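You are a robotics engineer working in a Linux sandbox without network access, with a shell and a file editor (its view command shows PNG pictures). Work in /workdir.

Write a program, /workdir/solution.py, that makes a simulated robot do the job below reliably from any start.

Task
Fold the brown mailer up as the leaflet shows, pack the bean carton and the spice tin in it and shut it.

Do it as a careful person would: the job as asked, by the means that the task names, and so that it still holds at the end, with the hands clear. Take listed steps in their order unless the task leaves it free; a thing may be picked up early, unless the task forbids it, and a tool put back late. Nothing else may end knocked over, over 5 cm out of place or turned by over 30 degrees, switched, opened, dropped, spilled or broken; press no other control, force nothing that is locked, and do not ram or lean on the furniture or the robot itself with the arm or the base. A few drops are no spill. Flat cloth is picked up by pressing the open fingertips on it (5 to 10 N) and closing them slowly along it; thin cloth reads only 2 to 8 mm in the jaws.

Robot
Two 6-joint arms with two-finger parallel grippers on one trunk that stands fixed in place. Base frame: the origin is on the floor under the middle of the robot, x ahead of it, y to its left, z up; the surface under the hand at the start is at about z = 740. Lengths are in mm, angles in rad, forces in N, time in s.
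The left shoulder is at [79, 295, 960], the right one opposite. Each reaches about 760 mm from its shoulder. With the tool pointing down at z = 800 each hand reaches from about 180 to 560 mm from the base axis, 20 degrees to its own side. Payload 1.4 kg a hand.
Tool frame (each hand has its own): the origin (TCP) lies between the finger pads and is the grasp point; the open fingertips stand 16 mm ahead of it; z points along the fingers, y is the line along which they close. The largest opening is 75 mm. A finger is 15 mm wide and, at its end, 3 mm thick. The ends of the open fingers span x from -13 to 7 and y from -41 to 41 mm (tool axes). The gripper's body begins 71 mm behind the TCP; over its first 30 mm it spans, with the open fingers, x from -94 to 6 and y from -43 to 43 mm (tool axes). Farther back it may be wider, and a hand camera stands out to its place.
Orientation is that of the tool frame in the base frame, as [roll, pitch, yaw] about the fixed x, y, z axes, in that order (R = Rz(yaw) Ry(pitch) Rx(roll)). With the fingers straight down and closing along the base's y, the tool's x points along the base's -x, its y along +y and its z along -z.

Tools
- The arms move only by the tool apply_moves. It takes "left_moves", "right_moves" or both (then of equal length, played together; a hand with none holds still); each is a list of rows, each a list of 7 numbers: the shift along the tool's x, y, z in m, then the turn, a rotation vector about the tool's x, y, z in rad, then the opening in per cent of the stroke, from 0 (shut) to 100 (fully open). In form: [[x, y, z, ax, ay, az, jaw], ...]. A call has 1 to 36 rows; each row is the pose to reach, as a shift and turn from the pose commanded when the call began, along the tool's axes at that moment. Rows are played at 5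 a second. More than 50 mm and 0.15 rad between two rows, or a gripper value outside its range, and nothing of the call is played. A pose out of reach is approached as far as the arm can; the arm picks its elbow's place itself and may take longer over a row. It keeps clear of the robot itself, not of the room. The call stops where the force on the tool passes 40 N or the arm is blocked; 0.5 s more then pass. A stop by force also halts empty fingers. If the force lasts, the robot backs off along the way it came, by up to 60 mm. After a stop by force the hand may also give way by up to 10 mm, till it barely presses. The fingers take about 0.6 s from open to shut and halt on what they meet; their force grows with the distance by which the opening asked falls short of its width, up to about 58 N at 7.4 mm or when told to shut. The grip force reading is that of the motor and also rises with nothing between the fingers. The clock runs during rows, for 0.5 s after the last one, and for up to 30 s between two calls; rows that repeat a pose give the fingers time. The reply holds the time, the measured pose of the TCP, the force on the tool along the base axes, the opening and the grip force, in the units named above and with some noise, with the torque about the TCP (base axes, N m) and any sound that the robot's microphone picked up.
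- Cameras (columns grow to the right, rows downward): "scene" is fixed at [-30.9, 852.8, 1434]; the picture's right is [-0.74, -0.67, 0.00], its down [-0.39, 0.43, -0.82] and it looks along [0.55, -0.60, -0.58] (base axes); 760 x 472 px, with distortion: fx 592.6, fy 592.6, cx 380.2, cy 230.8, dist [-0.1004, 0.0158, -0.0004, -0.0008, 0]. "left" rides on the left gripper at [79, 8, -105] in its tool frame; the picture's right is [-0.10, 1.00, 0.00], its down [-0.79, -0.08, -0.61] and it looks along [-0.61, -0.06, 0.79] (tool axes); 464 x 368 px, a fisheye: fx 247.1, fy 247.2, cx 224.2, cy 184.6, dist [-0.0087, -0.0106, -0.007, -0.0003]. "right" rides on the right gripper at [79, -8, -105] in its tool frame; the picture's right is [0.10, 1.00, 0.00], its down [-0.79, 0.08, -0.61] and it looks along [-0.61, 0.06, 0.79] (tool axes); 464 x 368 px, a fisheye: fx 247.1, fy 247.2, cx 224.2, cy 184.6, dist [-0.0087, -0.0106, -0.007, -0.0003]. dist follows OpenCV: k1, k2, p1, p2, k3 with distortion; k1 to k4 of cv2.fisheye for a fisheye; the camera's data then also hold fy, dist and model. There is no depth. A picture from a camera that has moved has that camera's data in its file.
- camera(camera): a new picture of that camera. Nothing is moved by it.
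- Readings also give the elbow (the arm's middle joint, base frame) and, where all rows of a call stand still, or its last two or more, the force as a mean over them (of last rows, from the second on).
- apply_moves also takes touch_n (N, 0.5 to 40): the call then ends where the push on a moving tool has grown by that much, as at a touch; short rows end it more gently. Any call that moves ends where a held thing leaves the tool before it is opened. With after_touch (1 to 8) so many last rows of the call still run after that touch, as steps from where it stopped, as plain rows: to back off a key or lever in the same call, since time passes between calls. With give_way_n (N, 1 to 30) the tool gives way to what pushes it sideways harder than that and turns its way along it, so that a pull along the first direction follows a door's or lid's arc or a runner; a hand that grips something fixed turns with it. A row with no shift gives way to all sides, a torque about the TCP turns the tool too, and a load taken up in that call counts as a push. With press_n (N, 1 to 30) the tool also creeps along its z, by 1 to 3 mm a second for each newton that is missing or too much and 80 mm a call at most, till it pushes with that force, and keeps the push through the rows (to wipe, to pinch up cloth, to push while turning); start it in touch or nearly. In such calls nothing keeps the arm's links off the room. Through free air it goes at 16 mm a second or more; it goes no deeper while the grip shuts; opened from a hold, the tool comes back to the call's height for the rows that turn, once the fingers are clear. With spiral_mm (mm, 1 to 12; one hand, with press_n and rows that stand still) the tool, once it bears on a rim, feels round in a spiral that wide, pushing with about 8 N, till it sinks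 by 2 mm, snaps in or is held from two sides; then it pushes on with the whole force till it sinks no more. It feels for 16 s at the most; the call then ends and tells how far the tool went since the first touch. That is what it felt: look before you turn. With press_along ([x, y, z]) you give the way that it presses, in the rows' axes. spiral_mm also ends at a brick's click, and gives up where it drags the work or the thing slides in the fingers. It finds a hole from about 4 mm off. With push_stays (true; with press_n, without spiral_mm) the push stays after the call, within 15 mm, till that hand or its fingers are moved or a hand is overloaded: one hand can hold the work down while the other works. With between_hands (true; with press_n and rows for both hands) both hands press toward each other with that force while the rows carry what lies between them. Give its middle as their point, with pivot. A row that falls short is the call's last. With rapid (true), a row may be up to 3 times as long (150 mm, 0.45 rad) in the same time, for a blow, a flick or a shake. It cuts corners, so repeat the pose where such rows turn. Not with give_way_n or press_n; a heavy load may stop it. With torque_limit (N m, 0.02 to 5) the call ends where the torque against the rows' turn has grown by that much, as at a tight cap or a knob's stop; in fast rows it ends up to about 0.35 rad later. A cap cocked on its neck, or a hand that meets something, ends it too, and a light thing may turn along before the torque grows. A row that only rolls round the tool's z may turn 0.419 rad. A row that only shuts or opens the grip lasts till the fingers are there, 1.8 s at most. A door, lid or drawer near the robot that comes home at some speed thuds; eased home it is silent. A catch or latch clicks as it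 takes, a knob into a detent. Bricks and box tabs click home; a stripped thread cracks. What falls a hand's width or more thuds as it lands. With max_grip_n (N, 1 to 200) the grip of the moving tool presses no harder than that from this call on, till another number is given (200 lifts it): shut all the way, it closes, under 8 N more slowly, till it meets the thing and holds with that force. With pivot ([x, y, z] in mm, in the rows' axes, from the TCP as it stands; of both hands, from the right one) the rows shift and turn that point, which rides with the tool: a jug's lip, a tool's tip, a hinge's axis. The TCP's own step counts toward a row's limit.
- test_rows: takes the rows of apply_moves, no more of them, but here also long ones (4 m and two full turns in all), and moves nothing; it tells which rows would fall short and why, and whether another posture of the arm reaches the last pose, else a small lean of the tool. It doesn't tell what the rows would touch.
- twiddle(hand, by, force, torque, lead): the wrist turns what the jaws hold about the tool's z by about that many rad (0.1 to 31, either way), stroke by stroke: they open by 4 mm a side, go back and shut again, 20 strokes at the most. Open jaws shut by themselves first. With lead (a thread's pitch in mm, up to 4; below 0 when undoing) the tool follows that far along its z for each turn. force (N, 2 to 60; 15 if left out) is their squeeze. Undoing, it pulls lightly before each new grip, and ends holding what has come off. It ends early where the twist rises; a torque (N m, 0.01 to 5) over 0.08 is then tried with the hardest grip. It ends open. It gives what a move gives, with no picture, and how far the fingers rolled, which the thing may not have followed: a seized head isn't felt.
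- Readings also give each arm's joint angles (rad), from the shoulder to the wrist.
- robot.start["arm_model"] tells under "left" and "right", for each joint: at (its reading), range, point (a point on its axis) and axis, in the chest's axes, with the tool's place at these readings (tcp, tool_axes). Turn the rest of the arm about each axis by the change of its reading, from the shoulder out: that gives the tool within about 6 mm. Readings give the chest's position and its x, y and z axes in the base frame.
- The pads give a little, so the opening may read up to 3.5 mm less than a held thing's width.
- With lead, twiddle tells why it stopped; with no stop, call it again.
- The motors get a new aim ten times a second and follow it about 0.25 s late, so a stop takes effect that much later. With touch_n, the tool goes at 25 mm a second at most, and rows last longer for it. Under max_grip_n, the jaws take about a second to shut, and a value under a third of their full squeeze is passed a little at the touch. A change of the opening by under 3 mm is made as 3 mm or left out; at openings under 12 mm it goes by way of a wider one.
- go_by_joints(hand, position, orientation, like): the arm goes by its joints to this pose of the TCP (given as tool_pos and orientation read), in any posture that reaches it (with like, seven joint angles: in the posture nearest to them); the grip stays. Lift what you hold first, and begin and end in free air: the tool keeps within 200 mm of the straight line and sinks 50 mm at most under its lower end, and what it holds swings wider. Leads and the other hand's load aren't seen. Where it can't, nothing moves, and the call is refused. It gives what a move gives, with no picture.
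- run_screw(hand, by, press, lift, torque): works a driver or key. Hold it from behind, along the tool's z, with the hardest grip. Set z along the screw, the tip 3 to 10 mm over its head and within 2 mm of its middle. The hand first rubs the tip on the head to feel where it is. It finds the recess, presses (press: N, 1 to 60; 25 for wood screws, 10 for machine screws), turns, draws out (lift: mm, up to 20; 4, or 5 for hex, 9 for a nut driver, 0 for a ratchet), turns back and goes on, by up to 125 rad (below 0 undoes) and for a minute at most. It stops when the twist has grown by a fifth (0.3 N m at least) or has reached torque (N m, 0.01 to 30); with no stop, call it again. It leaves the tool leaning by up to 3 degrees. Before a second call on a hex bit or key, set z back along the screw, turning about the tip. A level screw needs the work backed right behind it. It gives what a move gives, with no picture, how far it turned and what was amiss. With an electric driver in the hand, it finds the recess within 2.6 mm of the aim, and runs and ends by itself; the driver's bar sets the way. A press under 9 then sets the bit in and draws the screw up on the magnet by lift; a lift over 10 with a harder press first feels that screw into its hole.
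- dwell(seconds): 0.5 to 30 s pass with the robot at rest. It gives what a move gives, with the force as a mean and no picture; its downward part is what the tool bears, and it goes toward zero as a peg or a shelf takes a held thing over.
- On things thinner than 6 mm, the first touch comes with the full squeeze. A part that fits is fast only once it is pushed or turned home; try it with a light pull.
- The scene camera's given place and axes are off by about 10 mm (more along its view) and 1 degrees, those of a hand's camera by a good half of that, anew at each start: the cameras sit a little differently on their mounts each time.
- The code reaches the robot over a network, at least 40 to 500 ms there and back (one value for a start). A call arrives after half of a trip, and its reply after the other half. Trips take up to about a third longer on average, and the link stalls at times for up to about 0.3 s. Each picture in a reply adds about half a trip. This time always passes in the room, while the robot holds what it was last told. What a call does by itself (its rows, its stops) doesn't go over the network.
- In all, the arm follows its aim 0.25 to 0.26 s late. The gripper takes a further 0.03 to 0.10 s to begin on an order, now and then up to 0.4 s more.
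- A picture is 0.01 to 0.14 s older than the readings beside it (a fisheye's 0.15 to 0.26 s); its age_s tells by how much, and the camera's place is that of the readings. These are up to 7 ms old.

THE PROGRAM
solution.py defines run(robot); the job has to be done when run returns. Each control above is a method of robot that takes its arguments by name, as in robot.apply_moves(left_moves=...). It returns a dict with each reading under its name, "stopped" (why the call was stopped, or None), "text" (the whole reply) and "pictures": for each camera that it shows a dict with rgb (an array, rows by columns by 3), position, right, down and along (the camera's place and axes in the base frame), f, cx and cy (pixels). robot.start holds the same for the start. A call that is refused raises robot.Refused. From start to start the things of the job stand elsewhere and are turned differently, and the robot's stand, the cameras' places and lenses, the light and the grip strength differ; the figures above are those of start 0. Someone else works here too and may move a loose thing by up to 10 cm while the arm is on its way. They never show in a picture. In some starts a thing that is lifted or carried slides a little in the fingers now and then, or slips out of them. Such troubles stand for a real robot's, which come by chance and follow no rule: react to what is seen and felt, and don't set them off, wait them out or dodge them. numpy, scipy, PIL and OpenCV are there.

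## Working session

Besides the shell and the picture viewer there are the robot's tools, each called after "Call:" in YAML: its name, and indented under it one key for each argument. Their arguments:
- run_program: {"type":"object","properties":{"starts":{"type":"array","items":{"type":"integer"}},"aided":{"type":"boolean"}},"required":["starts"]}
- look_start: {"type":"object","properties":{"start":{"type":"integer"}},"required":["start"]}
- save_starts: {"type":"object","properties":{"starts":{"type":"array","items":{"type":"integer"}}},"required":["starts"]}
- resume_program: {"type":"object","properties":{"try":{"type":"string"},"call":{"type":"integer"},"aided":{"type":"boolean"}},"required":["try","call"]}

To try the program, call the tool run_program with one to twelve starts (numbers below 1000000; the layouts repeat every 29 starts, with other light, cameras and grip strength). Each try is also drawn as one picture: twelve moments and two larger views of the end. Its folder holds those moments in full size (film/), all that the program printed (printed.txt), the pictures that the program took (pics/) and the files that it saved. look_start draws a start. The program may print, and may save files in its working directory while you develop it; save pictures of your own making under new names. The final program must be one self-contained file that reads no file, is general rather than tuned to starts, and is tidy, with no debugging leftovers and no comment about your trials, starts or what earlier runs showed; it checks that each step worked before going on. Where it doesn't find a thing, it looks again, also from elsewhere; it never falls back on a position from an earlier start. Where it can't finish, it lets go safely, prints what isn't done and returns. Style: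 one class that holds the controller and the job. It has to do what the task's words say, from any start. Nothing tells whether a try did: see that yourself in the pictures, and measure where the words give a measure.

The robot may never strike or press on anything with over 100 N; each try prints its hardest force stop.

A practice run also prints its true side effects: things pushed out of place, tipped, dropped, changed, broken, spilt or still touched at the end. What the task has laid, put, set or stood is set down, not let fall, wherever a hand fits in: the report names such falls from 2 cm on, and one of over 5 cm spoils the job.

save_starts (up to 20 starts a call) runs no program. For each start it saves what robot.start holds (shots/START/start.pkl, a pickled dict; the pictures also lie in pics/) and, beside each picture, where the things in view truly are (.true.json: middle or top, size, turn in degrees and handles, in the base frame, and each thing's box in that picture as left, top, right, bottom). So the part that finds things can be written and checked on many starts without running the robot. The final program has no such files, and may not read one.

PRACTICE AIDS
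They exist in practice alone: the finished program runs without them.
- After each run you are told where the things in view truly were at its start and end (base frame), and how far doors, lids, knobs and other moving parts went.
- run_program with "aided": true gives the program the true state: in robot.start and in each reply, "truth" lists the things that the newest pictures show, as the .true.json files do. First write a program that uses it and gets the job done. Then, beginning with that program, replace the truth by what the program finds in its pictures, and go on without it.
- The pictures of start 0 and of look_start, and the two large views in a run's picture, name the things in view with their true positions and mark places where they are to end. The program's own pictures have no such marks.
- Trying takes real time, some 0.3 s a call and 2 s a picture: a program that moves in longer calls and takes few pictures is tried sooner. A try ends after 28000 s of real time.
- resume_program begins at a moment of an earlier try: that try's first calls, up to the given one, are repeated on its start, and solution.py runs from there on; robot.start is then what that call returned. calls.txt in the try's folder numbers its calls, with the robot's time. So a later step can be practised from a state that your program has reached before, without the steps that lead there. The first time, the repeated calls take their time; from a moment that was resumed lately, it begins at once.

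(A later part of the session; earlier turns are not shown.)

Call:
run_program:
  starts: [58,60,61,64,67,68,69,73,74,76,77,78]
  aided: true

```text
start 58: the program ran to its end; ended at 2132 s after 976 calls; force stops 1, the hardest at 40 N; side effects: none; picture: runs/137_start58/film.png
truly, at the start (base frame, mm): brown mailer middle [392.0, 30.0, 741.0], turned -156.0 degrees; bean carton middle [407.0, 427.0, 751.0], turned 111.0 degrees; brown mailer inside top [394.0, 26.0, 743.0], turned -156.0 degrees; spice tin middle [314.0, -304.0, 749.0], turned -46.0 degrees; brown mailer front wall middle [354.0, 117.0, 741.0], turned to 0.0 degrees (shut 90.0, open 0.0); brown mailer right back ear middle [314.0, -108.0, 741.0], turned to 0.0 degrees (shut 90.0, open 0.0); brown mailer right outer wall middle [267.0, -26.0, 741.0], turned to 0.0 degrees (shut 90.0, open 0.0); brown mailer left front ear middle [471.0, 167.0, 741.0], turned to -0.0 degrees (shut 90.0, open 0.0); brown mailer right wall top middle [232.0, -41.0, 741.0], turned to 0.0 degrees (shut 90.0, open 0.0); brown mailer right lid wing middle [362.0, -192.0, 741.0], turned to 0.0 degrees (shut 90.0, open 0.0); brown mailer right inner wall middle [199.0, -56.0, 741.0], turned to 0.0 degrees (shut 90.0, open 0.0); brown mailer back wall middle [431.0, -58.0, 741.0], turned to -0.0 degrees (shut 90.0, open 0.0); brown mailer right front ear middle [238.0, 64.0, 741.0], turned to -0.0 degrees (shut 90.0, open 0.0); brown mailer lid middle [469.0, -144.0, 741.0], turned to -0.0 degrees (shut 90.0, open 0.0); brown mailer left outer wall middle [518.0, 85.0, 741.0], turned to 0.0 degrees (shut 90.0, open 0.0); brown mailer tuck flap middle [506.0, -226.0, 741.0], turned to -0.0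 degrees (shut 90.0, open 0.0)
truly, at the end (base frame, mm): brown mailer right wall top middle [427.0, -111.0, 809.0], turned to 91.5 degrees (shut 90.0, open 0.0); brown mailer right lid wing middle [427.0, -103.0, 782.0], turned to 89.1 degrees (shut 90.0, open 0.0); brown mailer right outer wall middle [427.0, -115.0, 776.0], turned to 89.6 degrees (shut 90.0, open 0.0); brown mailer right inner wall middle [427.0, -107.0, 776.0], turned to 87.9 degrees (shut 90.0, open 0.0); brown mailer left wall top middle [418.0, 89.0, 810.0], turned to 89.3 degrees (shut 90.0, open 0.0); brown mailer lid middle [423.0, -11.0, 807.0], turned to 91.1 degrees (shut 90.0, open 0.0); brown mailer left outer wall middle [418.0, 92.0, 776.0], turned to 89.6 degrees (shut 90.0, open 0.0); brown mailer front wall middle [361.0, -14.0, 775.0], turned to 89.3 degrees (shut 90.0, open 0.0); brown mailer left inner wall middle [419.0, 85.0, 776.0], turned to 90.1 degrees (shut 90.0, open 0.0); brown mailer left lid wing middle [420.0, 80.0, 782.0], turned to 91.0 degrees (shut 90.0, open 0.0); leaflet middle [658.0, 454.0, 873.0], turned -90.0 degrees
truly, parts that move: brown mailer front wall turns from 90 (shut) to 0 (open) degrees: 0 at the start, 0 to 158.4 on the way, 89.3 at the end; brown mailer right back ear turns from 90 (shut) to 0 (open) degrees: 0 at the start, -38.9 to 166.2 on the way, 89.6 at the end; brown mailer right outer wall turns from 90 (shut) to 0 (open) degrees: 0 at the start, 0 to 90.4 on the way, 89.6 at the end; brown mailer left front ear turns from 90 (shut) to 0 (open) degrees: -0 at the start, -68.7 to 157.3 on the way, 89.5 at the end; brown mailer right wall top turns from 90 (shut) to 0 (open) degrees: 0 at the start, -0.2 to 99.7 on the way, 91.5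 at the end; brown mailer right lid wing turns from 90 (shut) to 0 (open) degrees: 0 at the start, 0 to 163.4 on the way, 89.1 at the end; brown mailer right inner wall turns from 90 (shut) to 0 (open) degrees: 0 at the start, -1 to 100.5 on the way, 87.9 at the end; brown mailer back wall turns from 90 (shut) to 0 (open) degrees: -0 at the start, -0 to 151.6 on the way, 91.1 at the end
Trouble: stopped in row 2 (right hand): the force on the tool passed its limit at 40 N (the readings are from after the stop); the commanded pose is now the measured one
[976] end | 423 -11 741 -88 front=89 bearR=90 outerR=90 fearL=90 topR=92 wingR=89 innerR=88 back=91 fearR=90 lid=91 outerL=90 tuck=88 topL=89 innerL=90 bearL=90 wingL=91
0:57 1:138 2:177 3:225 4:268 5:306 6:331 6:366 7:397 8:431 9:485 9:533 10:608 11:646 12:706 13:731 14:774 15:817 16:843 17:912 18:937

start 60: the program ran to its end; ended at 1810 s after 950 calls; force stops 0; side effects: none; picture: runs/137_start60/film.png
truly, at the start (base frame, mm): brown mailer middle [457.0, -102.0, 741.0], turned -133.0 degrees; bean carton middle [328.0, 281.0, 751.0], turned -33.0 degrees; brown mailer inside top [460.0, -105.0, 743.0], turned -133.0 degrees; spice tin middle [373.0, -355.0, 749.0], turned 41.0 degrees; brown mailer right outer wall middle [364.0, -203.0, 741.0], turned to 0.0 degrees (shut 90.0, open 0.0); brown mailer right wall top middle [338.0, -230.0, 741.0], turned to 0.0 degrees (shut 90.0, open 0.0); brown mailer right inner wall middle [313.0, -257.0, 741.0], turned to 0.0 degrees (shut 90.0, open 0.0); brown mailer front wall middle [387.0, -37.0, 741.0], turned to 0.0 degrees (shut 90.0, open 0.0); brown mailer right back ear middle [440.0, -259.0, 741.0], turned to 0.0 degrees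 (shut 90.0, open 0.0); brown mailer right front ear middle [301.0, -131.0, 741.0], turned to -0.0 degrees (shut 90.0, open 0.0); brown mailer left front ear middle [475.0, 56.0, 741.0], turned to -0.0 degrees (shut 90.0, open 0.0); brown mailer back wall middle [527.0, -167.0, 741.0], turned to -0.0 degrees (shut 90.0, open 0.0); brown mailer right lid wing middle [517.0, -317.0, 741.0], turned to 0.0 degrees (shut 90.0, open 0.0); brown mailer lid middle [596.0, -231.0, 741.0], turned to -0.0 degrees (shut 90.0, open 0.0); brown mailer left outer wall middle [551.0, -1.0, 741.0], turned to 0.0 degrees (shut 90.0, open 0.0); brown mailer left wall top middle [576.0, 26.0, 741.0], turned to 0.0 degrees (shut 90.0, open 0.0)
truly, at the end (base frame, mm): brown mailer right wall top middle [442.0, -111.0, 809.0], turned to 90.9 degrees (shut 90.0, open 0.0); brown mailer right lid wing middle [443.0, -103.0, 782.0], turned to 89.1 degrees (shut 90.0, open 0.0); brown mailer right outer wall middle [442.0, -114.0, 776.0], turned to 89.6 degrees (shut 90.0, open 0.0); brown mailer right inner wall middle [442.0, -107.0, 776.0], turned to 88.5 degrees (shut 90.0, open 0.0); brown mailer lid middle [434.0, -11.0, 807.0], turned to 91.5 degrees (shut 90.0, open 0.0); brown mailer front wall middle [371.0, -17.0, 775.0], turned to 89.3 degrees (shut 90.0, open 0.0); brown mailer left wall top middle [424.0, 89.0, 810.0], turned to 88.9 degrees (shut 90.0, open 0.0); brown mailer tuck flap middle [374.0, -16.0, 774.0], turned to 88.1 degrees (shut 90.0, open 0.0); brown mailer left outer wall middle [423.0, 92.0, 776.0], turned to 89.6 degrees (shut 90.0, open 0.0); brown mailer left inner wall middle [424.0, 85.0, 776.0], turned to 90.5 degrees (shut 90.0, open 0.0); brown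 mailer left lid wing middle [426.0, 80.0, 782.0], turned to 91.1 degrees (shut 90.0, open 0.0); brown mailer back wall middle [494.0, -5.0, 776.0], turned to 90.7 degrees (shut 90.0, open 0.0)
truly, parts that move: brown mailer right outer wall turns from 90 (shut) to 0 (open) degrees: 0 at the start, 0 to 90.4 on the way, 89.6 at the end; brown mailer right wall top turns from 90 (shut) to 0 (open) degrees: 0 at the start, 0 to 99.7 on the way, 90.9 at the end; brown mailer right inner wall turns from 90 (shut) to 0 (open) degrees: 0 at the start, -0.8 to 107.5 on the way, 88.5 at the end; brown mailer front wall turns from 90 (shut) to 0 (open) degrees: 0 at the start, 0 to 155.1 on the way, 89.3 at the end; brown mailer right back ear turns from 90 (shut) to 0 (open) degrees: 0 at the start, -21 to 167 on the way, 89.6 at the end; brown mailer right front ear turns from 90 (shut) to 0 (open) degrees: -0 at the start, -58 to 145.2 on the way, 89.5 at the end; brown mailer left front ear turns from 90 (shut) to 0 (open) degrees: -0 at the start, -58 to 155.5 on the way, 89.5 at the end; brown mailer back wall turns from 90 (shut) to 0 (open) degrees: -0 at the start, -0 to 146 on the way, 90.7 at the end
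[950] end | 433 -11 741 -85 outerR=90 topR=91 innerR=88 front=89 bearR=90 fearR=90 fearL=90 back=91 wingR=89 lid=92 outerL=90 topL=89 tuck=88 bearL=90 innerL=90 wingL=91
0:57 0:136 0:173 1:207 2:247 3:295 4:337 5:375 6:400 7:435 8:470 9:523 10:600 11:637 13:693 14:735 15:791 16:817 17:886 18:911

start 61: the program ran to its end; ended at 741 s after 388 calls; force stops 0; side effects: none; picture: runs/137_start61/film.png
truly, at the start (base frame, mm): brown mailer middle [452.0, -4.0, 741.0], turned -64.0 degrees; bean carton middle [418.0, 373.0, 751.0], turned 166.0 degrees; brown mailer inside top [455.0, -2.0, 743.0], turned -64.0 degrees; spice tin middle [515.0, -398.0, 749.0], turned -27.0 degrees; brown mailer left inner wall middle [360.0, 186.0, 741.0], turned to 0.0 degrees (shut 90.0, open 0.0); brown mailer left wall top middle [376.0, 153.0, 741.0], turned to 0.0 degrees (shut 90.0, open 0.0); brown mailer right front ear middle [423.0, -160.0, 741.0], turned to -0.0 degrees (shut 90.0, open 0.0); brown mailer left outer wall middle [392.0, 120.0, 741.0], turned to 0.0 degrees (shut 90.0, open 0.0); brown mailer left front ear middle [311.0, 70.0, 741.0], turned to -0.0 degrees (shut 90.0, open 0.0); brown mailer front wall middle [366.0, -46.0, 741.0], turned to 0.0 degrees (shut 90.0, open 0.0); brown mailer left back ear middle [481.0, 152.0, 741.0], turned to 0.0 degrees (shut 90.0, open 0.0); brown mailer right outer wall middle [512.0, -128.0, 741.0], turned to 0.0 degrees (shut 90.0, open 0.0); brown mailer right wall top middle [528.0, -161.0, 741.0], turned to 0.0 degrees (shut 90.0, open 0.0); brown mailer right inner wall middle [544.0, -195.0, 741.0], turned to 0.0 degrees (shut 90.0, open 0.0); brown mailer left lid wing middle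 [572.0, 184.0, 741.0], turned to 0.0 degrees (shut 90.0, open 0.0); brown mailer back wall middle [538.0, 38.0, 741.0], turned to -0.0 degrees (shut 90.0, open 0.0)
truly, at the end (base frame, mm): brown mailer middle [452.0, -4.0, 741.0], turned -64.0 degrees; bean carton middle [418.0, 373.0, 751.0], turned 166.0 degrees; brown mailer inside top [455.0, -2.0, 743.0], turned -64.0 degrees; spice tin middle [554.0, -420.0, 749.0], turned -27.0 degrees; brown mailer left inner wall middle [360.0, 186.0, 741.0], turned to 0.0 degrees (shut 90.0, open 0.0); brown mailer left wall top middle [376.0, 153.0, 741.0], turned to 0.0 degrees (shut 90.0, open 0.0); brown mailer right front ear middle [423.0, -160.0, 741.0], turned to -0.0 degrees (shut 90.0, open 0.0); brown mailer left outer wall middle [392.0, 120.0, 741.0], turned to 0.0 degrees (shut 90.0, open 0.0); brown mailer right outer wall middle [512.0, -128.0, 741.0], turned to 0.0 degrees (shut 90.0, open 0.0); brown mailer right wall top middle [528.0, -161.0, 741.0], turned to 0.0 degrees (shut 90.0, open 0.0); brown mailer left back ear middle [481.0, 152.0, 741.0], turned to 0.0 degrees (shut 90.0, open 0.0); brown mailer right inner wall middle [544.0, -195.0, 741.0], turned to 0.0 degrees (shut 90.0, open 0.0); brown mailer front wall middle [366.0, -46.0, 741.0], turned to 0.0 degrees (shut 90.0, open 0.0); brown mailer left front ear middle [311.0, 70.0, 741.0], turned to -0.0 degrees (shut 90.0, open 0.0); brown mailer right back ear middle [592.0, -78.0, 741.0], turned to 0.0 degrees (shut 90.0, open 0.0); brown mailer left lid wing middle [572.0, 184.0, 741.0], turned to 0.0 degrees (shut 90.0, open 0.0)
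truly, parts that move: brown mailer left inner wall turns from 90 (shut) to 0 (open) degrees: 0 at the start, 0 to 0 on the way, 0 at the end; brown mailer left wall top turns from 90 (shut) to 0 (open) degrees: 0 at the start, 0 to 0 on the way, 0 at the end; brown mailer right front ear turns from 90 (shut) to 0 (open) degrees: -0 at the start, -0 to -0 on the way, -0 at the end; brown mailer left outer wall turns from 90 (shut) to 0 (open) degrees: 0 at the start, 0 to 0 on the way, 0 at the end; brown mailer left front ear turns from 90 (shut) to 0 (open) degrees: -0 at the start, -0 to -0 on the way, -0 at the end; brown mailer front wall turns from 90 (shut) to 0 (open) degrees: 0 at the start, 0 to 0 on the way, 0 at the end; brown mailer left back ear turns from 90 (shut) to 0 (open) degrees: 0 at the start, 0 to 0 on the way, 0 at the end; brown mailer right outer wall turns from 90 (shut) to 0 (open) degrees: 0 at the start, 0 to 0 on the way, 0 at the end
Trouble: the bean carton is not to be seen
Trouble: the bean carton is not to be seen
Trouble: the bean carton is not to be seen
Trouble: the bean carton is out of reach
Trouble: the bean carton is out of reach
SNAG again and again: lay the blank out
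[]
[388] end | 452 -4 741 -64 
0:57 0:211 0:263 0:315 0:367

start 64: the program ran to its end; ended at 1911 s after 1012 calls; force stops 0; side effects: none; picture: runs/137_start64/film.png
truly, at the start (base frame, mm): brown mailer middle [379.0, -6.0, 741.0], turned -115.0 degrees; bean carton middle [376.0, 330.0, 751.0], turned 113.0 degrees; brown mailer inside top [383.0, -8.0, 743.0], turned -115.0 degrees; spice tin middle [373.0, -347.0, 749.0], turned -134.0 degrees; brown mailer right back ear middle [410.0, -161.0, 741.0], turned to 0.0 degrees (shut 90.0, open 0.0); brown mailer right outer wall middle [321.0, -130.0, 741.0], turned to 0.0 degrees (shut 90.0, open 0.0); brown mailer right wall top middle [305.0, -164.0, 741.0], turned to 0.0 degrees (shut 90.0, open 0.0); brown mailer right inner wall middle [289.0, -198.0, 741.0], turned to 0.0 degrees (shut 90.0, open 0.0); brown mailer left front ear middle [348.0, 150.0, 741.0], turned to -0.0 degrees (shut 90.0, open 0.0); brown mailer right lid wing middle [501.0, -193.0, 741.0], turned to 0.0 degrees (shut 90.0, open 0.0); brown mailer right front ear middle [240.0, -81.0, 741.0], turned to -0.0 degrees (shut 90.0, open 0.0); brown mailer front wall middle [293.0, 35.0, 741.0], turned to 0.0 degrees (shut 90.0, open 0.0); brown mailer back wall middle [466.0, -47.0, 741.0], turned to -0.0 degrees (shut 90.0, open 0.0); brown mailer left outer wall middle [437.0, 119.0, 741.0], turned to 0.0 degrees (shut 90.0, open 0.0); brown mailer left wall top middle [453.0, 152.0, 741.0], turned to 0.0 degrees (shut 90.0, open 0.0); brown mailer lid middle [550.0, -86.0, 741.0], turned to -0.0 degrees (shut 90.0, open 0.0)
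truly, at the end (base frame, mm): brown mailer right wall top middle [443.0, -109.0, 810.0], turned to 87.8 degrees (shut 90.0, open 0.0); brown mailer right lid wing middle [443.0, -102.0, 782.0], turned to 89.1 degrees (shut 90.0, open 0.0); brown mailer right outer wall middle [443.0, -113.0, 776.0], turned to 89.6 degrees (shut 90.0, open 0.0); brown mailer right inner wall middle [443.0, -106.0, 776.0], turned to 91.6 degrees (shut 90.0, open 0.0); brown mailer lid middle [437.0, -9.0, 807.0], turned to 91.1 degrees (shut 90.0, open 0.0); brown mailer left wall top middle [431.0, 91.0, 810.0], turned to 87.8 degrees (shut 90.0, open 0.0); brown mailer front wall middle [375.0, -13.0, 775.0], turned to 89.2 degrees (shut 90.0, open 0.0); brown mailer left outer wall middle [431.0, 94.0, 776.0], turned to 89.6 degrees (shut 90.0, open 0.0); brown mailer left inner wall middle [431.0, 87.0, 776.0], turned to 91.6 degrees (shut 90.0, open 0.0); brown mailer left lid wing middle [432.0, 83.0, 782.0], turned to 89.1 degrees (shut 90.0, open 0.0)
truly, parts that move: brown mailer right back ear turns from 90 (shut) to 0 (open) degrees: 0 at the start, -21.6 to 167.3 on the way, 89.5 at the end; brown mailer right outer wall turns from 90 (shut) to 0 (open) degrees: 0 at the start, 0 to 90.4 on the way, 89.6 at the end; brown mailer right wall top turns from 90 (shut) to 0 (open) degrees: 0 at the start, -0.1 to 99.4 on the way, 87.8 at the end; brown mailer right inner wall turns from 90 (shut) to 0 (open) degrees: 0 at the start, -0.9 to 108.1 on the way, 91.6 at the end; brown mailer left front ear turns from 90 (shut) to 0 (open) degrees: -0 at the start, -55.7 to 145.8 on the way, 89.5 at the end; brown mailer right lid wing turns from 90 (shut) to 0 (open) degrees: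 0 at the start, -0.1 to 160.6 on the way, 89.1 at the end; brown mailer right front ear turns from 90 (shut) to 0 (open) degrees: -0 at the start, -55.7 to 147 on the way, 89.5 at the end; brown mailer front wall turns from 90 (shut) to 0 (open) degrees: 0 at the start, 0 to 154.5 on the way, 89.2 at the end
[1012] end | 437 -9 741 -86 bearR=90 outerR=90 topR=88 innerR=92 fearL=90 wingR=89 fearR=90 front=89 back=91 outerL=90 topL=88 lid=91 innerL=92 bearL=90 wingL=89 tuck=89
0:57 0:156 0:192 1:224 1:265 2:305 3:354 4:396 5:435 6:460 7:496 8:531 9:585 10:661 11:699 13:769 14:811 15:853 16:879 17:948 18:973

start 67: the program ran to its end; ended at 2335 s after 959 calls; force stops 0; side effects: none; picture: runs/137_start67/film.png
truly, at the start (base frame, mm): brown mailer middle [408.0, -14.0, 741.0], turned -131.0 degrees; bean carton middle [278.0, 271.0, 751.0], turned -124.0 degrees; brown mailer inside top [411.0, -17.0, 743.0], turned -131.0 degrees; spice tin middle [318.0, -381.0, 749.0], turned -120.0 degrees; brown mailer right outer wall middle [318.0, -118.0, 741.0], turned to 0.0 degrees (shut 90.0, open 0.0); brown mailer right wall top middle [293.0, -146.0, 741.0], turned to 0.0 degrees (shut 90.0, open 0.0); brown mailer right inner wall middle [269.0, -173.0, 741.0], turned to 0.0 degrees (shut 90.0, open 0.0); brown mailer right back ear middle [395.0, -172.0, 741.0], turned to 0.0 degrees (shut 90.0, open 0.0); brown mailer right front ear middle [253.0, -48.0, 741.0], turned to -0.0 degrees (shut 90.0, open 0.0); brown mailer front wall middle [337.0, 49.0, 741.0], turned to 0.0 degrees (shut 90.0, open 0.0); brown mailer back wall middle [480.0, -77.0, 741.0], turned to -0.0 degrees (shut 90.0, open 0.0); brown mailer right lid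 wing middle [474.0, -228.0, 741.0], turned to 0.0 degrees (shut 90.0, open 0.0); brown mailer left front ear middle [422.0, 144.0, 741.0], turned to -0.0 degrees (shut 90.0, open 0.0); brown mailer lid middle [551.0, -139.0, 741.0], turned to -0.0 degrees (shut 90.0, open 0.0); brown mailer left outer wall middle [499.0, 89.0, 741.0], turned to 0.0 degrees (shut 90.0, open 0.0); brown mailer left wall top middle [524.0, 117.0, 741.0], turned to 0.0 degrees (shut 90.0, open 0.0)
truly, at the end (base frame, mm): brown mailer right wall top middle [425.0, -113.0, 810.0], turned to 88.5 degrees (shut 90.0, open 0.0); brown mailer right lid wing middle [424.0, -105.0, 787.0], turned to 89.1 degrees (shut 90.0, open 0.0); brown mailer right outer wall middle [425.0, -116.0, 776.0], turned to 89.6 degrees (shut 90.0, open 0.0); brown mailer lid middle [419.0, -13.0, 812.0], turned to 86.8 degrees (shut 90.0, open 0.0); brown mailer tuck flap middle [360.0, -17.0, 784.0], turned to 92.7 degrees (shut 90.0, open 0.0); brown mailer left wall top middle [412.0, 87.0, 810.0], turned to 89.0 degrees (shut 90.0, open 0.0); brown mailer front wall middle [357.0, -17.0, 775.0], turned to 89.3 degrees (shut 90.0, open 0.0); brown mailer left outer wall middle [412.0, 90.0, 776.0], turned to 89.6 degrees (shut 90.0, open 0.0); brown mailer left lid wing middle [412.0, 79.0, 787.0], turned to 90.1 degrees (shut 90.0, open 0.0)
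truly, parts that move: brown mailer right outer wall turns from 90 (shut) to 0 (open) degrees: 0 at the start, 0 to 90.4 on the way, 89.6 at the end; brown mailer right wall top turns from 90 (shut) to 0 (open) degrees: 0 at the start, -0.2 to 99.7 on the way, 88.5 at the end; brown mailer right inner wall turns from 90 (shut) to 0 (open) degrees: 0 at the start, -0.9 to 110 on the way, 90.9 at the end; brown mailer right back ear turns from 90 (shut) to 0 (open) degrees: 0 at the start, -27.4 to 164.1 on the way, 89.6 at the end; brown mailer right front ear turns from 90 (shut) to 0 (open) degrees: -0 at the start, -66.8 to 151.7 on the way, 89.5 at the end; brown mailer front wall turns from 90 (shut) to 0 (open) degrees: 0 at the start, 0 to 157.9 on the way, 89.3 at the end; brown mailer back wall turns from 90 (shut) to 0 (open) degrees: -0 at the start, -0 to 148.1 on the way, 90.8 at the end; brown mailer right lid wing turns from 90 (shut) to 0 (open) degrees: 0 at the start, 0 to 164.1 on the way, 89.1 at the end
[959] end | 419 -13 741 -86 outerR=90 topR=88 innerR=91 bearR=90 fearR=90 front=89 back=91 wingR=89 fearL=90 lid=87 outerL=90 topL=89 innerL=90 bearL=90 tuck=93 wingL=90
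0:57 0:136 1:172 2:210 3:257 4:299 5:336 6:361 6:395 7:426 8:460 9:513 10:587 11:625 12:689 13:714 14:758 15:800 16:826 17:895 18:920

start 68: the program ran to its end; ended at 1833 s after 949 calls; force stops 0; side effects: none; picture: runs/137_start68/film.png
truly, at the start (base frame, mm): brown mailer middle [448.0, -29.0, 741.0], turned -91.0 degrees; bean carton middle [463.0, 359.0, 751.0], turned 25.0 degrees; brown mailer inside top [452.0, -29.0, 743.0], turned -91.0 degrees; spice tin middle [606.0, -336.0, 749.0], turned -38.0 degrees; brown mailer right front ear middle [353.0, -156.0, 741.0], turned to -0.0 degrees (shut 90.0, open 0.0); brown mailer left front ear middle [356.0, 99.0, 741.0], turned to -0.0 degrees (shut 90.0, open 0.0); brown mailer right outer wall middle [447.0, -167.0, 741.0], turned to 0.0 degrees (shut 90.0, open 0.0); brown mailer left inner wall middle [451.0, 182.0, 741.0], turned to 0.0 degrees (shut 90.0, open 0.0); brown mailer left wall top middle [451.0, 146.0, 741.0], turned to 0.0 degrees (shut 90.0, open 0.0); brown mailer right wall top middle [446.0, -204.0, 741.0], turned to 0.0 degrees (shut 90.0, open 0.0); brown mailer left outer wall middle [450.0, 108.0, 741.0], turned to 0.0 degrees (shut 90.0, open 0.0); brown mailer right inner wall middle [446.0, -241.0, 741.0], turned to 0.0 degrees (shut 90.0, open 0.0); brown mailer front wall middle [353.0, -28.0, 741.0], turned to 0.0 degrees (shut 90.0, open 0.0); brown mailer right back ear middle [541.0, -158.0, 741.0], turned to 0.0 degrees (shut 90.0, open 0.0); brown mailer left back ear middle [544.0, 97.0, 741.0], turned to 0.0 degrees (shut 90.0, open 0.0); brown mailer back wall middle [544.0, -30.0, 741.0], turned to -0.0 degrees (shut 90.0,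 open 0.0)
truly, at the end (base frame, mm): brown mailer right wall top middle [425.0, -111.0, 809.0], turned to 90.6 degrees (shut 90.0, open 0.0); brown mailer right lid wing middle [425.0, -104.0, 782.0], turned to 89.1 degrees (shut 90.0, open 0.0); brown mailer right outer wall middle [425.0, -115.0, 776.0], turned to 89.6 degrees (shut 90.0, open 0.0); brown mailer right inner wall middle [425.0, -108.0, 776.0], turned to 88.8 degrees (shut 90.0, open 0.0); brown mailer lid middle [419.0, -11.0, 808.0], turned to 90.5 degrees (shut 90.0, open 0.0); brown mailer left wall top middle [412.0, 89.0, 810.0], turned to 89.6 degrees (shut 90.0, open 0.0); brown mailer tuck flap middle [360.0, -15.0, 776.0], turned to 89.1 degrees (shut 90.0, open 0.0); brown mailer front wall middle [357.0, -15.0, 775.0], turned to 89.3 degrees (shut 90.0, open 0.0); brown mailer left outer wall middle [412.0, 92.0, 776.0], turned to 89.6 degrees (shut 90.0, open 0.0); brown mailer left lid wing middle [413.0, 81.0, 782.0], turned to 89.1 degrees (shut 90.0, open 0.0); brown mailer left inner wall middle [413.0, 85.0, 776.0], turned to 89.8 degrees (shut 90.0, open 0.0)
truly, parts that move: brown mailer right front ear turns from 90 (shut) to 0 (open) degrees: -0 at the start, -65.4 to 147 on the way, 89.5 at the end; brown mailer left front ear turns from 90 (shut) to 0 (open) degrees: -0 at the start, -65.4 to 149.4 on the way, 89.5 at the end; brown mailer right outer wall turns from 90 (shut) to 0 (open) degrees: 0 at the start, 0 to 90.4 on the way, 89.6 at the end; brown mailer left inner wall turns from 90 (shut) to 0 (open) degrees: 0 at the start, 0 to 110.1 on the way, 89.8 at the end; brown mailer left wall top turns from 90 (shut) to 0 (open) degrees: 0 at the start, -0.3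 to 98.1 on the way, 89.6 at the end; brown mailer right wall top turns from 90 (shut) to 0 (open) degrees: 0 at the start, 0 to 99.6 on the way, 90.6 at the end; brown mailer left outer wall turns from 90 (shut) to 0 (open) degrees: 0 at the start, 0 to 90.4 on the way, 89.6 at the end; brown mailer right inner wall turns from 90 (shut) to 0 (open) degrees: 0 at the start, -0.9 to 107.4 on the way, 88.8 at the end
[949] end | 419 -11 741 -86 fearR=90 fearL=90 outerR=90 innerL=90 topL=90 topR=91 outerL=90 innerR=89 front=89 bearR=90 bearL=90 back=91 wingR=89 wingL=89 lid=90 tuck=89
0:57 0:142 0:180 1:215 2:255 3:302 4:344 5:381 6:406 7:441 8:475 9:529 10:588 11:626 12:681 13:706 14:748 15:790 16:816 17:885 18:910

start 69: the program ran to its end; ended at 1921 s after 926 calls; force stops 0; side effects: none; picture: runs/137_start69/film.png
truly, at the start (base frame, mm): brown mailer middle [444.0, -24.0, 741.0], turned -114.0 degrees; bean carton middle [392.0, 382.0, 751.0], turned -158.0 degrees; brown mailer inside top [448.0, -26.0, 743.0], turned -114.0 degrees; spice tin middle [427.0, -406.0, 749.0], turned 76.0 degrees; brown mailer right wall top middle [372.0, -184.0, 741.0], turned to 0.0 degrees (shut 90.0, open 0.0); brown mailer right inner wall middle [357.0, -217.0, 741.0], turned to 0.0 degrees (shut 90.0, open 0.0); brown mailer right outer wall middle [387.0, -150.0, 741.0], turned to 0.0 degrees (shut 90.0, open 0.0); brown mailer left front ear middle [411.0, 131.0, 741.0], turned to -0.0 degrees (shut 90.0, open 0.0); brown mailer right front ear middle [306.0, -101.0, 741.0], turned to -0.0 degrees (shut 90.0, open 0.0); brown mailer right back ear middle [477.0, -179.0, 741.0], turned to 0.0 degrees (shut 90.0, open 0.0); brown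 mailer front wall middle [358.0, 15.0, 741.0], turned to 0.0 degrees (shut 90.0, open 0.0); brown mailer left outer wall middle [501.0, 101.0, 741.0], turned to 0.0 degrees (shut 90.0, open 0.0); brown mailer left wall top middle [517.0, 135.0, 741.0], turned to 0.0 degrees (shut 90.0, open 0.0); brown mailer left inner wall middle [532.0, 168.0, 741.0], turned to 0.0 degrees (shut 90.0, open 0.0); brown mailer back wall middle [531.0, -64.0, 741.0], turned to -0.0 degrees (shut 90.0, open 0.0); brown mailer right lid wing middle [569.0, -210.0, 741.0], turned to 0.0 degrees (shut 90.0, open 0.0)
truly, at the end (base frame, mm): brown mailer right wall top middle [433.0, -110.0, 810.0], turned to 88.6 degrees (shut 90.0, open 0.0); brown mailer right lid wing middle [433.0, -102.0, 782.0], turned to 89.1 degrees (shut 90.0, open 0.0); brown mailer right outer wall middle [433.0, -113.0, 776.0], turned to 89.6 degrees (shut 90.0, open 0.0); brown mailer right inner wall middle [432.0, -106.0, 776.0], turned to 90.8 degrees (shut 90.0, open 0.0); brown mailer lid middle [430.0, -10.0, 807.0], turned to 90.9 degrees (shut 90.0, open 0.0); brown mailer left wall top middle [428.0, 91.0, 810.0], turned to 88.7 degrees (shut 90.0, open 0.0); brown mailer front wall middle [368.0, -11.0, 775.0], turned to 89.3 degrees (shut 90.0, open 0.0); brown mailer left outer wall middle [427.0, 94.0, 776.0], turned to 89.6 degrees (shut 90.0, open 0.0); brown mailer left inner wall middle [428.0, 87.0, 776.0], turned to 90.7 degrees (shut 90.0, open 0.0); brown mailer left lid wing middle [428.0, 82.0, 782.0], turned to 90.0 degrees (shut 90.0, open 0.0)
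truly, parts that move: brown mailer right wall top turns from 90 (shut) to 0 (open) degrees: 0 at the start, 0 to 99.8 on the way, 88.6 at the end; brown mailer right inner wall turns from 90 (shut) to 0 (open) degrees: 0 at the start, -0.9 to 109.2 on the way, 90.8 at the end; brown mailer right outer wall turns from 90 (shut) to 0 (open) degrees: 0 at the start, 0 to 90.4 on the way, 89.6 at the end; brown mailer left front ear turns from 90 (shut) to 0 (open) degrees: -0 at the start, -58.8 to 150.6 on the way, 89.5 at the end; brown mailer right front ear turns from 90 (shut) to 0 (open) degrees: -0 at the start, -58.8 to 148.8 on the way, 89.5 at the end; brown mailer right back ear turns from 90 (shut) to 0 (open) degrees: 0 at the start, -26.7 to 164.4 on the way, 89.5 at the end; brown mailer front wall turns from 90 (shut) to 0 (open) degrees: 0 at the start, 0 to 155.4 on the way, 89.3 at the end; brown mailer left outer wall turns from 90 (shut) to 0 (open) degrees: 0 at the start, 0 to 90.4 on the way, 89.6 at the end
[926] end | 430 -10 741 -89 topR=89 innerR=91 outerR=90 fearL=90 fearR=90 bearR=90 front=89 outerL=90 topL=89 innerL=91 back=91 wingR=89 bearL=90 wingL=90 lid=91 tuck=89
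0:57 0:139 1:176 2:215 3:264 4:306 5:344 6:369 7:404 8:439 9:492 10:572 11:610 13:681 14:724 15:766 16:792 17:862 18:887

start 73: the program ran to its end; ended at 2055 s after 989 calls; force stops 0; side effects: none; picture: runs/137_start73/film.png
truly, at the start (base frame, mm): brown mailer middle [433.0, -171.0, 741.0], turned -79.0 degrees; bean carton middle [387.0, 136.0, 751.0], turned 78.0 degrees; brown mailer inside top [437.0, -170.0, 743.0], turned -79.0 degrees; spice tin middle [257.0, -449.0, 749.0], turned 115.0 degrees; brown mailer left front ear middle [317.0, -64.0, 741.0], turned to -0.0 degrees (shut 90.0, open 0.0); brown mailer left wall top middle [400.0, 1.0, 741.0], turned to 0.0 degrees (shut 90.0, open 0.0); brown mailer left inner wall middle [393.0, 37.0, 741.0], turned to 0.0 degrees (shut 90.0, open 0.0); brown mailer left outer wall middle [407.0, -36.0, 741.0], turned to 0.0 degrees (shut 90.0, open 0.0); brown mailer front wall middle [340.0, -189.0, 741.0], turned to 0.0 degrees (shut 90.0, open 0.0); brown mailer right front ear middle [365.0, -314.0, 741.0], turned to -0.0 degrees (shut 90.0, open 0.0); brown mailer left back ear middle [502.0, -28.0, 741.0], turned to 0.0 degrees (shut 90.0, open 0.0); brown mailer right outer wall middle [460.0, -306.0, 741.0], turned to 0.0 degrees (shut 90.0, open 0.0); brown mailer right wall top middle [467.0, -343.0, 741.0], turned to 0.0 degrees (shut 90.0, open 0.0); brown mailer right inner wall middle [474.0, -379.0, 741.0], turned to 0.0 degrees (shut 90.0, open 0.0); brown mailer back wall middle [527.0, -153.0, 741.0], turned to -0.0 degrees (shut 90.0, open 0.0); brown mailer right back ear middle [550.0, -278.0, 741.0], turned to 0.0 degrees (shut 90.0, open 0.0)
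truly, at the end (base frame, mm): brown mailer right wall top middle [431.0, -108.0, 810.0], turned to 89.5 degrees (shut 90.0, open 0.0); brown mailer right lid wing middle [431.0, -100.0, 782.0], turned to 89.1 degrees (shut 90.0, open 0.0); brown mailer right outer wall middle [431.0, -111.0, 776.0], turned to 89.6 degrees (shut 90.0, open 0.0); brown mailer right inner wall middle [430.0, -104.0, 776.0], turned to 89.9 degrees (shut 90.0, open 0.0); brown mailer lid middle [424.0, -8.0, 807.0], turned to 91.1 degrees (shut 90.0, open 0.0); brown mailer left wall top middle [417.0, 92.0, 810.0], turned to 88.6 degrees (shut 90.0, open 0.0); brown mailer front wall middle [362.0, -12.0, 775.0], turned to 89.3 degrees (shut 90.0, open 0.0); brown mailer left outer wall middle [417.0, 95.0, 776.0], turned to 89.6 degrees (shut 90.0, open 0.0); brown mailer left inner wall middle [417.0, 88.0, 776.0], turned to 90.8 degrees (shut 90.0, open 0.0); brown mailer left lid wing middle [418.0, 84.0, 782.0], turned to 89.1 degrees (shut 90.0, open 0.0); brown mailer back wall middle [484.0, -4.0, 776.0], turned to 91.1 degrees (shut 90.0, open 0.0)
truly, parts that move: brown mailer left front ear turns from 90 (shut) to 0 (open) degrees: -0 at the start, -58.3 to 151.8 on the way, 89.5 at the end; brown mailer left wall top turns from 90 (shut) to 0 (open) degrees: 0 at the start, 0 to 99.3 on the way, 88.6 at the end; brown mailer left inner wall turns from 90 (shut) to 0 (open) degrees: 0 at the start, -1 to 110 on the way, 90.8 at the end; brown mailer left outer wall turns from 90 (shut) to 0 (open) degrees: 0 at the start, 0 to 90.4 on the way, 89.6 at the end; brown mailer front wall turns from 90 (shut) to 0 (open) degrees: 0 at the start, 0 to 155.3 on the way, 89.3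 at the end; brown mailer right front ear turns from 90 (shut) to 0 (open) degrees: -0 at the start, -58.3 to 152.5 on the way, 89.5 at the end; brown mailer left back ear turns from 90 (shut) to 0 (open) degrees: 0 at the start, -28.4 to 161 on the way, 89.6 at the end; brown mailer right outer wall turns from 90 (shut) to 0 (open) degrees: 0 at the start, 0 to 90.4 on the way, 89.6 at the end
[989] end | 424 -8 741 -86 fearL=90 topL=89 innerL=91 outerL=90 front=89 fearR=90 bearL=90 outerR=90 topR=90 innerR=90 back=91 bearR=90 wingR=89 wingL=89 lid=91 tuck=88
0:57 0:139 0:177 1:210 2:250 3:296 4:339 5:377 6:402 7:437 8:471 9:524 10:608 11:647 12:721 13:746 14:788 15:829 16:855 17:925 18:950

start 74: the program ran to its end; ended at 1800 s after 932 calls; force stops 0; side effects: none; picture: runs/137_start74/film.png
truly, at the start (base frame, mm): brown mailer middle [414.0, 1.0, 741.0], turned 154.0 degrees; bean carton middle [580.0, 313.0, 751.0], turned -134.0 degrees; brown mailer inside top [413.0, -3.0, 743.0], turned 154.0 degrees; spice tin middle [401.0, -489.0, 749.0], turned 80.0 degrees; brown mailer lid middle [330.0, -169.0, 741.0], turned to -0.0 degrees (shut 90.0, open 0.0); brown mailer tuck flap middle [290.0, -250.0, 741.0], turned to -0.0 degrees (shut 90.0, open 0.0); brown mailer left lid wing middle [435.0, -222.0, 741.0], turned to 0.0 degrees (shut 90.0, open 0.0); brown mailer right front ear middle [342.0, 142.0, 741.0], turned to -0.0 degrees (shut 90.0, open 0.0); brown mailer right outer wall middle [291.0, 62.0, 741.0], turned to -0.0 degrees (shut 90.0, open 0.0); brown mailer right wall top middle [258.0, 78.0, 741.0], turned to -0.0 degrees (shut 90.0, open 0.0); brown mailer back wall middle [372.0, -85.0, 741.0],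 turned to -0.0 degrees (shut 90.0, open 0.0); brown mailer right inner wall middle [225.0, 95.0, 741.0], turned to -0.0 degrees (shut 90.0, open 0.0); brown mailer right lid wing middle [225.0, -117.0, 741.0], turned to 0.0 degrees (shut 90.0, open 0.0); brown mailer left back ear middle [487.0, -140.0, 741.0], turned to 0.0 degrees (shut 90.0, open 0.0); brown mailer front wall middle [457.0, 86.0, 741.0], turned to 0.0 degrees (shut 90.0, open 0.0); brown mailer right back ear middle [258.0, -27.0, 741.0], turned to 0.0 degrees (shut 90.0, open 0.0)
truly, at the end (base frame, mm): brown mailer right wall top middle [420.0, -110.0, 810.0], turned to 89.6 degrees (shut 90.0, open 0.0); brown mailer right lid wing middle [420.0, -102.0, 782.0], turned to 89.1 degrees (shut 90.0, open 0.0); brown mailer right outer wall middle [420.0, -113.0, 776.0], turned to 89.6 degrees (shut 90.0, open 0.0); brown mailer right inner wall middle [419.0, -106.0, 776.0], turned to 89.8 degrees (shut 90.0, open 0.0); brown mailer left wall top middle [409.0, 90.0, 810.0], turned to 88.1 degrees (shut 90.0, open 0.0); brown mailer lid middle [414.0, -10.0, 807.0], turned to 91.0 degrees (shut 90.0, open 0.0); brown mailer left outer wall middle [408.0, 94.0, 776.0], turned to 89.6 degrees (shut 90.0, open 0.0); brown mailer left inner wall middle [409.0, 86.0, 776.0], turned to 91.3 degrees (shut 90.0, open 0.0); brown mailer left lid wing middle [410.0, 82.0, 782.0], turned to 89.1 degrees (shut 90.0, open 0.0); brown mailer front wall middle [352.0, -13.0, 775.0], turned to 89.2 degrees (shut 90.0, open 0.0); brown mailer back wall middle [475.0, -6.0, 776.0], turned to 91.1 degrees (shut 90.0, open 0.0)
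truly, parts that move: brown mailer lid turns from 90 (shut) to 0 (open) degrees: -0 at the start, -29.5 to 91.1 on the way, 91 at the end; brown mailer tuck flap turns from 90 (shut) to 0 (open) degrees: -0 at the start, -1.4 to 138 on the way, 88.6 at the end; brown mailer left lid wing turns from 90 (shut) to 0 (open) degrees: 0 at the start, 0 to 172 on the way, 89.1 at the end; brown mailer right front ear turns from 90 (shut) to 0 (open) degrees: -0 at the start, -67.3 to 153 on the way, 89.5 at the end; brown mailer right outer wall turns from 90 (shut) to 0 (open) degrees: -0 at the start, -0 to 90.4 on the way, 89.6 at the end; brown mailer right wall top turns from 90 (shut) to 0 (open) degrees: -0 at the start, -0 to 99.3 on the way, 89.6 at the end; brown mailer back wall turns from 90 (shut) to 0 (open) degrees: -0 at the start, -0 to 145.9 on the way, 91.1 at the end; brown mailer right inner wall turns from 90 (shut) to 0 (open) degrees: -0 at the start, -0.9 to 100.2 on the way, 89.8 at the end
[932] end | 414 -10 741 -87 lid=91 tuck=89 wingL=89 fearR=90 outerR=90 topR=90 back=91 innerR=90 wingR=89 bearL=90 front=89 bearR=90 fearL=90 outerL=90 topL=88 innerL=91
0:57 0:137 1:173 2:214 3:262 4:304 5:342 6:367 7:402 8:437 9:490 10:565 11:606 12:663 13:688 14:729 15:773 16:799 17:868 18:893

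start 76: the program ran to its end; ended at 2126 s after 977 calls; force stops 0; side effects: none; picture: runs/137_start76/film.png
truly, at the start (base frame, mm): brown mailer middle [374.0, 34.0, 741.0], turned -62.0 degrees; bean carton middle [528.0, 326.0, 751.0], turned 5.0 degrees; brown mailer inside top [378.0, 36.0, 743.0], turned -62.0 degrees; spice tin middle [381.0, -238.0, 749.0], turned 91.0 degrees; brown mailer left inner wall middle [275.0, 221.0, 741.0], turned to 0.0 degrees (shut 90.0, open 0.0); brown mailer left wall top middle [292.0, 189.0, 741.0], turned to 0.0 degrees (shut 90.0, open 0.0); brown mailer left back ear middle [398.0, 191.0, 741.0], turned to 0.0 degrees (shut 90.0, open 0.0); brown mailer left outer wall middle [310.0, 156.0, 741.0], turned to 0.0 degrees (shut 90.0, open 0.0); brown mailer left lid wing middle [487.0, 227.0, 741.0], turned to 0.0 degrees (shut 90.0, open 0.0); brown mailer right front ear middle [351.0, -122.0, 741.0], turned to -0.0 degrees (shut 90.0, open 0.0); brown mailer right inner wall middle [474.0, -152.0, 741.0], turned to 0.0 degrees (shut 90.0, open 0.0); brown mailer left front ear middle [231.0, 103.0, 741.0], turned to -0.0 degrees (shut 90.0, open 0.0)
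truly, at the end (base frame, mm): brown mailer right wall top middle [421.0, -114.0, 809.0], turned to 91.3 degrees (shut 90.0, open 0.0); brown mailer right lid wing middle [421.0, -106.0, 782.0], turned to 89.1 degrees (shut 90.0, open 0.0); brown mailer right outer wall middle [421.0, -117.0, 776.0], turned to 89.6 degrees (shut 90.0, open 0.0); brown mailer right inner wall middle [420.0, -110.0, 776.0], turned to 88.1 degrees (shut 90.0, open 0.0); brown mailer lid middle [413.0, -14.0, 807.0], turned to 91.1 degrees (shut 90.0, open 0.0); brown mailer left wall top middle [405.0, 86.0, 810.0], turned to 88.5 degrees (shut 90.0, open 0.0); brown mailer front wall middle [351.0, -19.0, 775.0], turned to 89.2 degrees (shut 90.0, open 0.0); brown mailer tuck flap middle [354.0, -19.0, 774.0], turned to 88.6 degrees (shut 90.0, open 0.0); brown mailer left outer wall middle [405.0, 89.0, 776.0], turned to 89.6 degrees (shut 90.0, open 0.0); brown mailer left inner wall middle [406.0, 82.0, 776.0], turned to 90.9 degrees (shut 90.0, open 0.0); brown mailer left lid wing middle [407.0, 78.0, 782.0], turned to 89.1 degrees (shut 90.0, open 0.0); brown mailer back wall middle [474.0, -10.0, 776.0], turned to 91.1 degrees (shut 90.0, open 0.0); leaflet middle [747.0, 383.0, 873.0], turned -76.0 degrees
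truly, parts that move: brown mailer left inner wall turns from 90 (shut) to 0 (open) degrees: 0 at the start, -0.8 to 109.6 on the way, 90.9 at the end; brown mailer left wall top turns from 90 (shut) to 0 (open) degrees: 0 at the start, 0 to 90.9 on the way, 88.5 at the end; brown mailer left back ear turns from 90 (shut) to 0 (open) degrees: 0 at the start, -23.4 to 167.8 on the way, 89.6 at the end; brown mailer left outer wall turns from 90 (shut) to 0 (open) degrees: 0 at the start, 0 to 90.4 on the way, 89.6 at the end; brown mailer left lid wing turns from 90 (shut) to 0 (open) degrees: 0 at the start, 0 to 172 on the way, 89.1 at the end; brown mailer right front ear turns from 90 (shut) to 0 (open) degrees: -0 at the start, -54.6 to 148.8 on the way, 89.5 at the end; brown mailer right inner wall turns from 90 (shut) to 0 (open) degrees: 0 at the start, -0.8 to 107 on the way, 88.1 at the end; brown mailer left front ear turns from 90 (shut) to 0 (open) degrees: -0 at the start, -54.6 to 144.2 on the way, 89.5 at the end
[977] end | 413 -14 741 -86 innerL=91 topL=88 bearL=90 outerL=90 wingL=89 fearR=90 innerR=88 fearL=90 topR=91 outerR=90 front=89 bearR=90 back=91 lid=91 wingR=89 tuck=89
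0:57 0:138 0:173 1:206 2:246 3:294 4:336 5:373 6:398 6:433 7:464 8:499 9:551 10:608 11:646 12:704 13:729 14:770 15:818 16:844 17:913 18:938

start 77: the program ran to its end; ended at 1801 s after 888 calls; force stops 0; side effects: none; picture: runs/137_start77/film.png
truly, at the start (base frame, mm): brown mailer middle [393.0, -105.0, 741.0], turned -118.0 degrees; bean carton middle [343.0, 267.0, 751.0], turned 53.0 degrees; brown mailer inside top [397.0, -106.0, 743.0], turned -118.0 degrees; spice tin middle [424.0, -406.0, 749.0], turned 105.0 degrees; brown mailer left front ear middle [368.0, 52.0, 741.0], turned to -0.0 degrees (shut 90.0, open 0.0); brown mailer front wall middle [308.0, -61.0, 741.0], turned to 0.0 degrees (shut 90.0, open 0.0); brown mailer left outer wall middle [456.0, 17.0, 741.0], turned to 0.0 degrees (shut 90.0, open 0.0); brown mailer left wall top middle [474.0, 50.0, 741.0], turned to 0.0 degrees (shut 90.0, open 0.0); brown mailer right front ear middle [251.0, -174.0, 741.0], turned to -0.0 degrees (shut 90.0, open 0.0); brown mailer left inner wall middle [491.0, 83.0, 741.0], turned to 0.0 degrees (shut 90.0, open 0.0); brown mailer right inner wall middle [295.0, -292.0, 741.0], turned to 0.0 degrees (shut 90.0, open 0.0); brown mailer left back ear middle [535.0, -35.0, 741.0], turned to 0.0 degrees (shut 90.0, open 0.0); brown mailer right outer wall middle [329.0, -227.0, 741.0], turned to 0.0 degrees (shut 90.0, open 0.0); brown mailer back wall middle [478.0, -149.0, 741.0], turned to -0.0 degrees (shut 90.0, open 0.0); brown mailer right wall top middle [312.0, -260.0, 741.0], turned to 0.0 degrees (shut 90.0, open 0.0); brown mailer right back ear middle [418.0, -261.0, 741.0], turned to 0.0 degrees (shut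 90.0, open 0.0)
truly, at the end (base frame, mm): brown mailer right wall top middle [447.0, -100.0, 809.0], turned to 91.4 degrees (shut 90.0, open 0.0); brown mailer right lid wing middle [447.0, -92.0, 782.0], turned to 89.1 degrees (shut 90.0, open 0.0); brown mailer right outer wall middle [448.0, -103.0, 776.0], turned to 89.6 degrees (shut 90.0, open 0.0); brown mailer right inner wall middle [447.0, -96.0, 776.0], turned to 88.0 degrees (shut 90.0, open 0.0); brown mailer left wall top middle [425.0, 100.0, 810.0], turned to 90.3 degrees (shut 90.0, open 0.0); brown mailer lid middle [436.0, 0.0, 807.0], turned to 91.1 degrees (shut 90.0, open 0.0); brown mailer left outer wall middle [425.0, 103.0, 776.0], turned to 89.6 degrees (shut 90.0, open 0.0); brown mailer front wall middle [375.0, -7.0, 775.0], turned to 89.2 degrees (shut 90.0, open 0.0); brown mailer tuck flap middle [378.0, -7.0, 774.0], turned to 88.6 degrees (shut 90.0, open 0.0); brown mailer left inner wall middle [425.0, 96.0, 776.0], turned to 89.1 degrees (shut 90.0, open 0.0); brown mailer left lid wing middle [427.0, 92.0, 782.0], turned to 89.6 degrees (shut 90.0, open 0.0); leaflet middle [707.0, 287.0, 873.0], turned -86.0 degrees
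truly, parts that move: brown mailer left front ear turns from 90 (shut) to 0 (open) degrees: -0 at the start, -58.4 to 151.1 on the way, 89.5 at the end; brown mailer front wall turns from 90 (shut) to 0 (open) degrees: 0 at the start, 0 to 155.3 on the way, 89.2 at the end; brown mailer left outer wall turns from 90 (shut) to 0 (open) degrees: 0 at the start, 0 to 90.4 on the way, 89.6 at the end; brown mailer left wall top turns from 90 (shut) to 0 (open) degrees: 0 at the start, 0 to 99.1 on the way, 90.3 at the end; brown mailer right front ear turns from 90 (shut) to 0 (open) degrees: -0 at the start, -58.4 to 150.3 on the way, 89.5 at the end; brown mailer left inner wall turns from 90 (shut) to 0 (open) degrees: 0 at the start, -1 to 99.4 on the way, 89.1 at the end; brown mailer right inner wall turns from 90 (shut) to 0 (open) degrees: 0 at the start, -1 to 101 on the way, 88 at the end; brown mailer left back ear turns from 90 (shut) to 0 (open) degrees: 0 at the start, -26.3 to 164 on the way, 89.6 at the end
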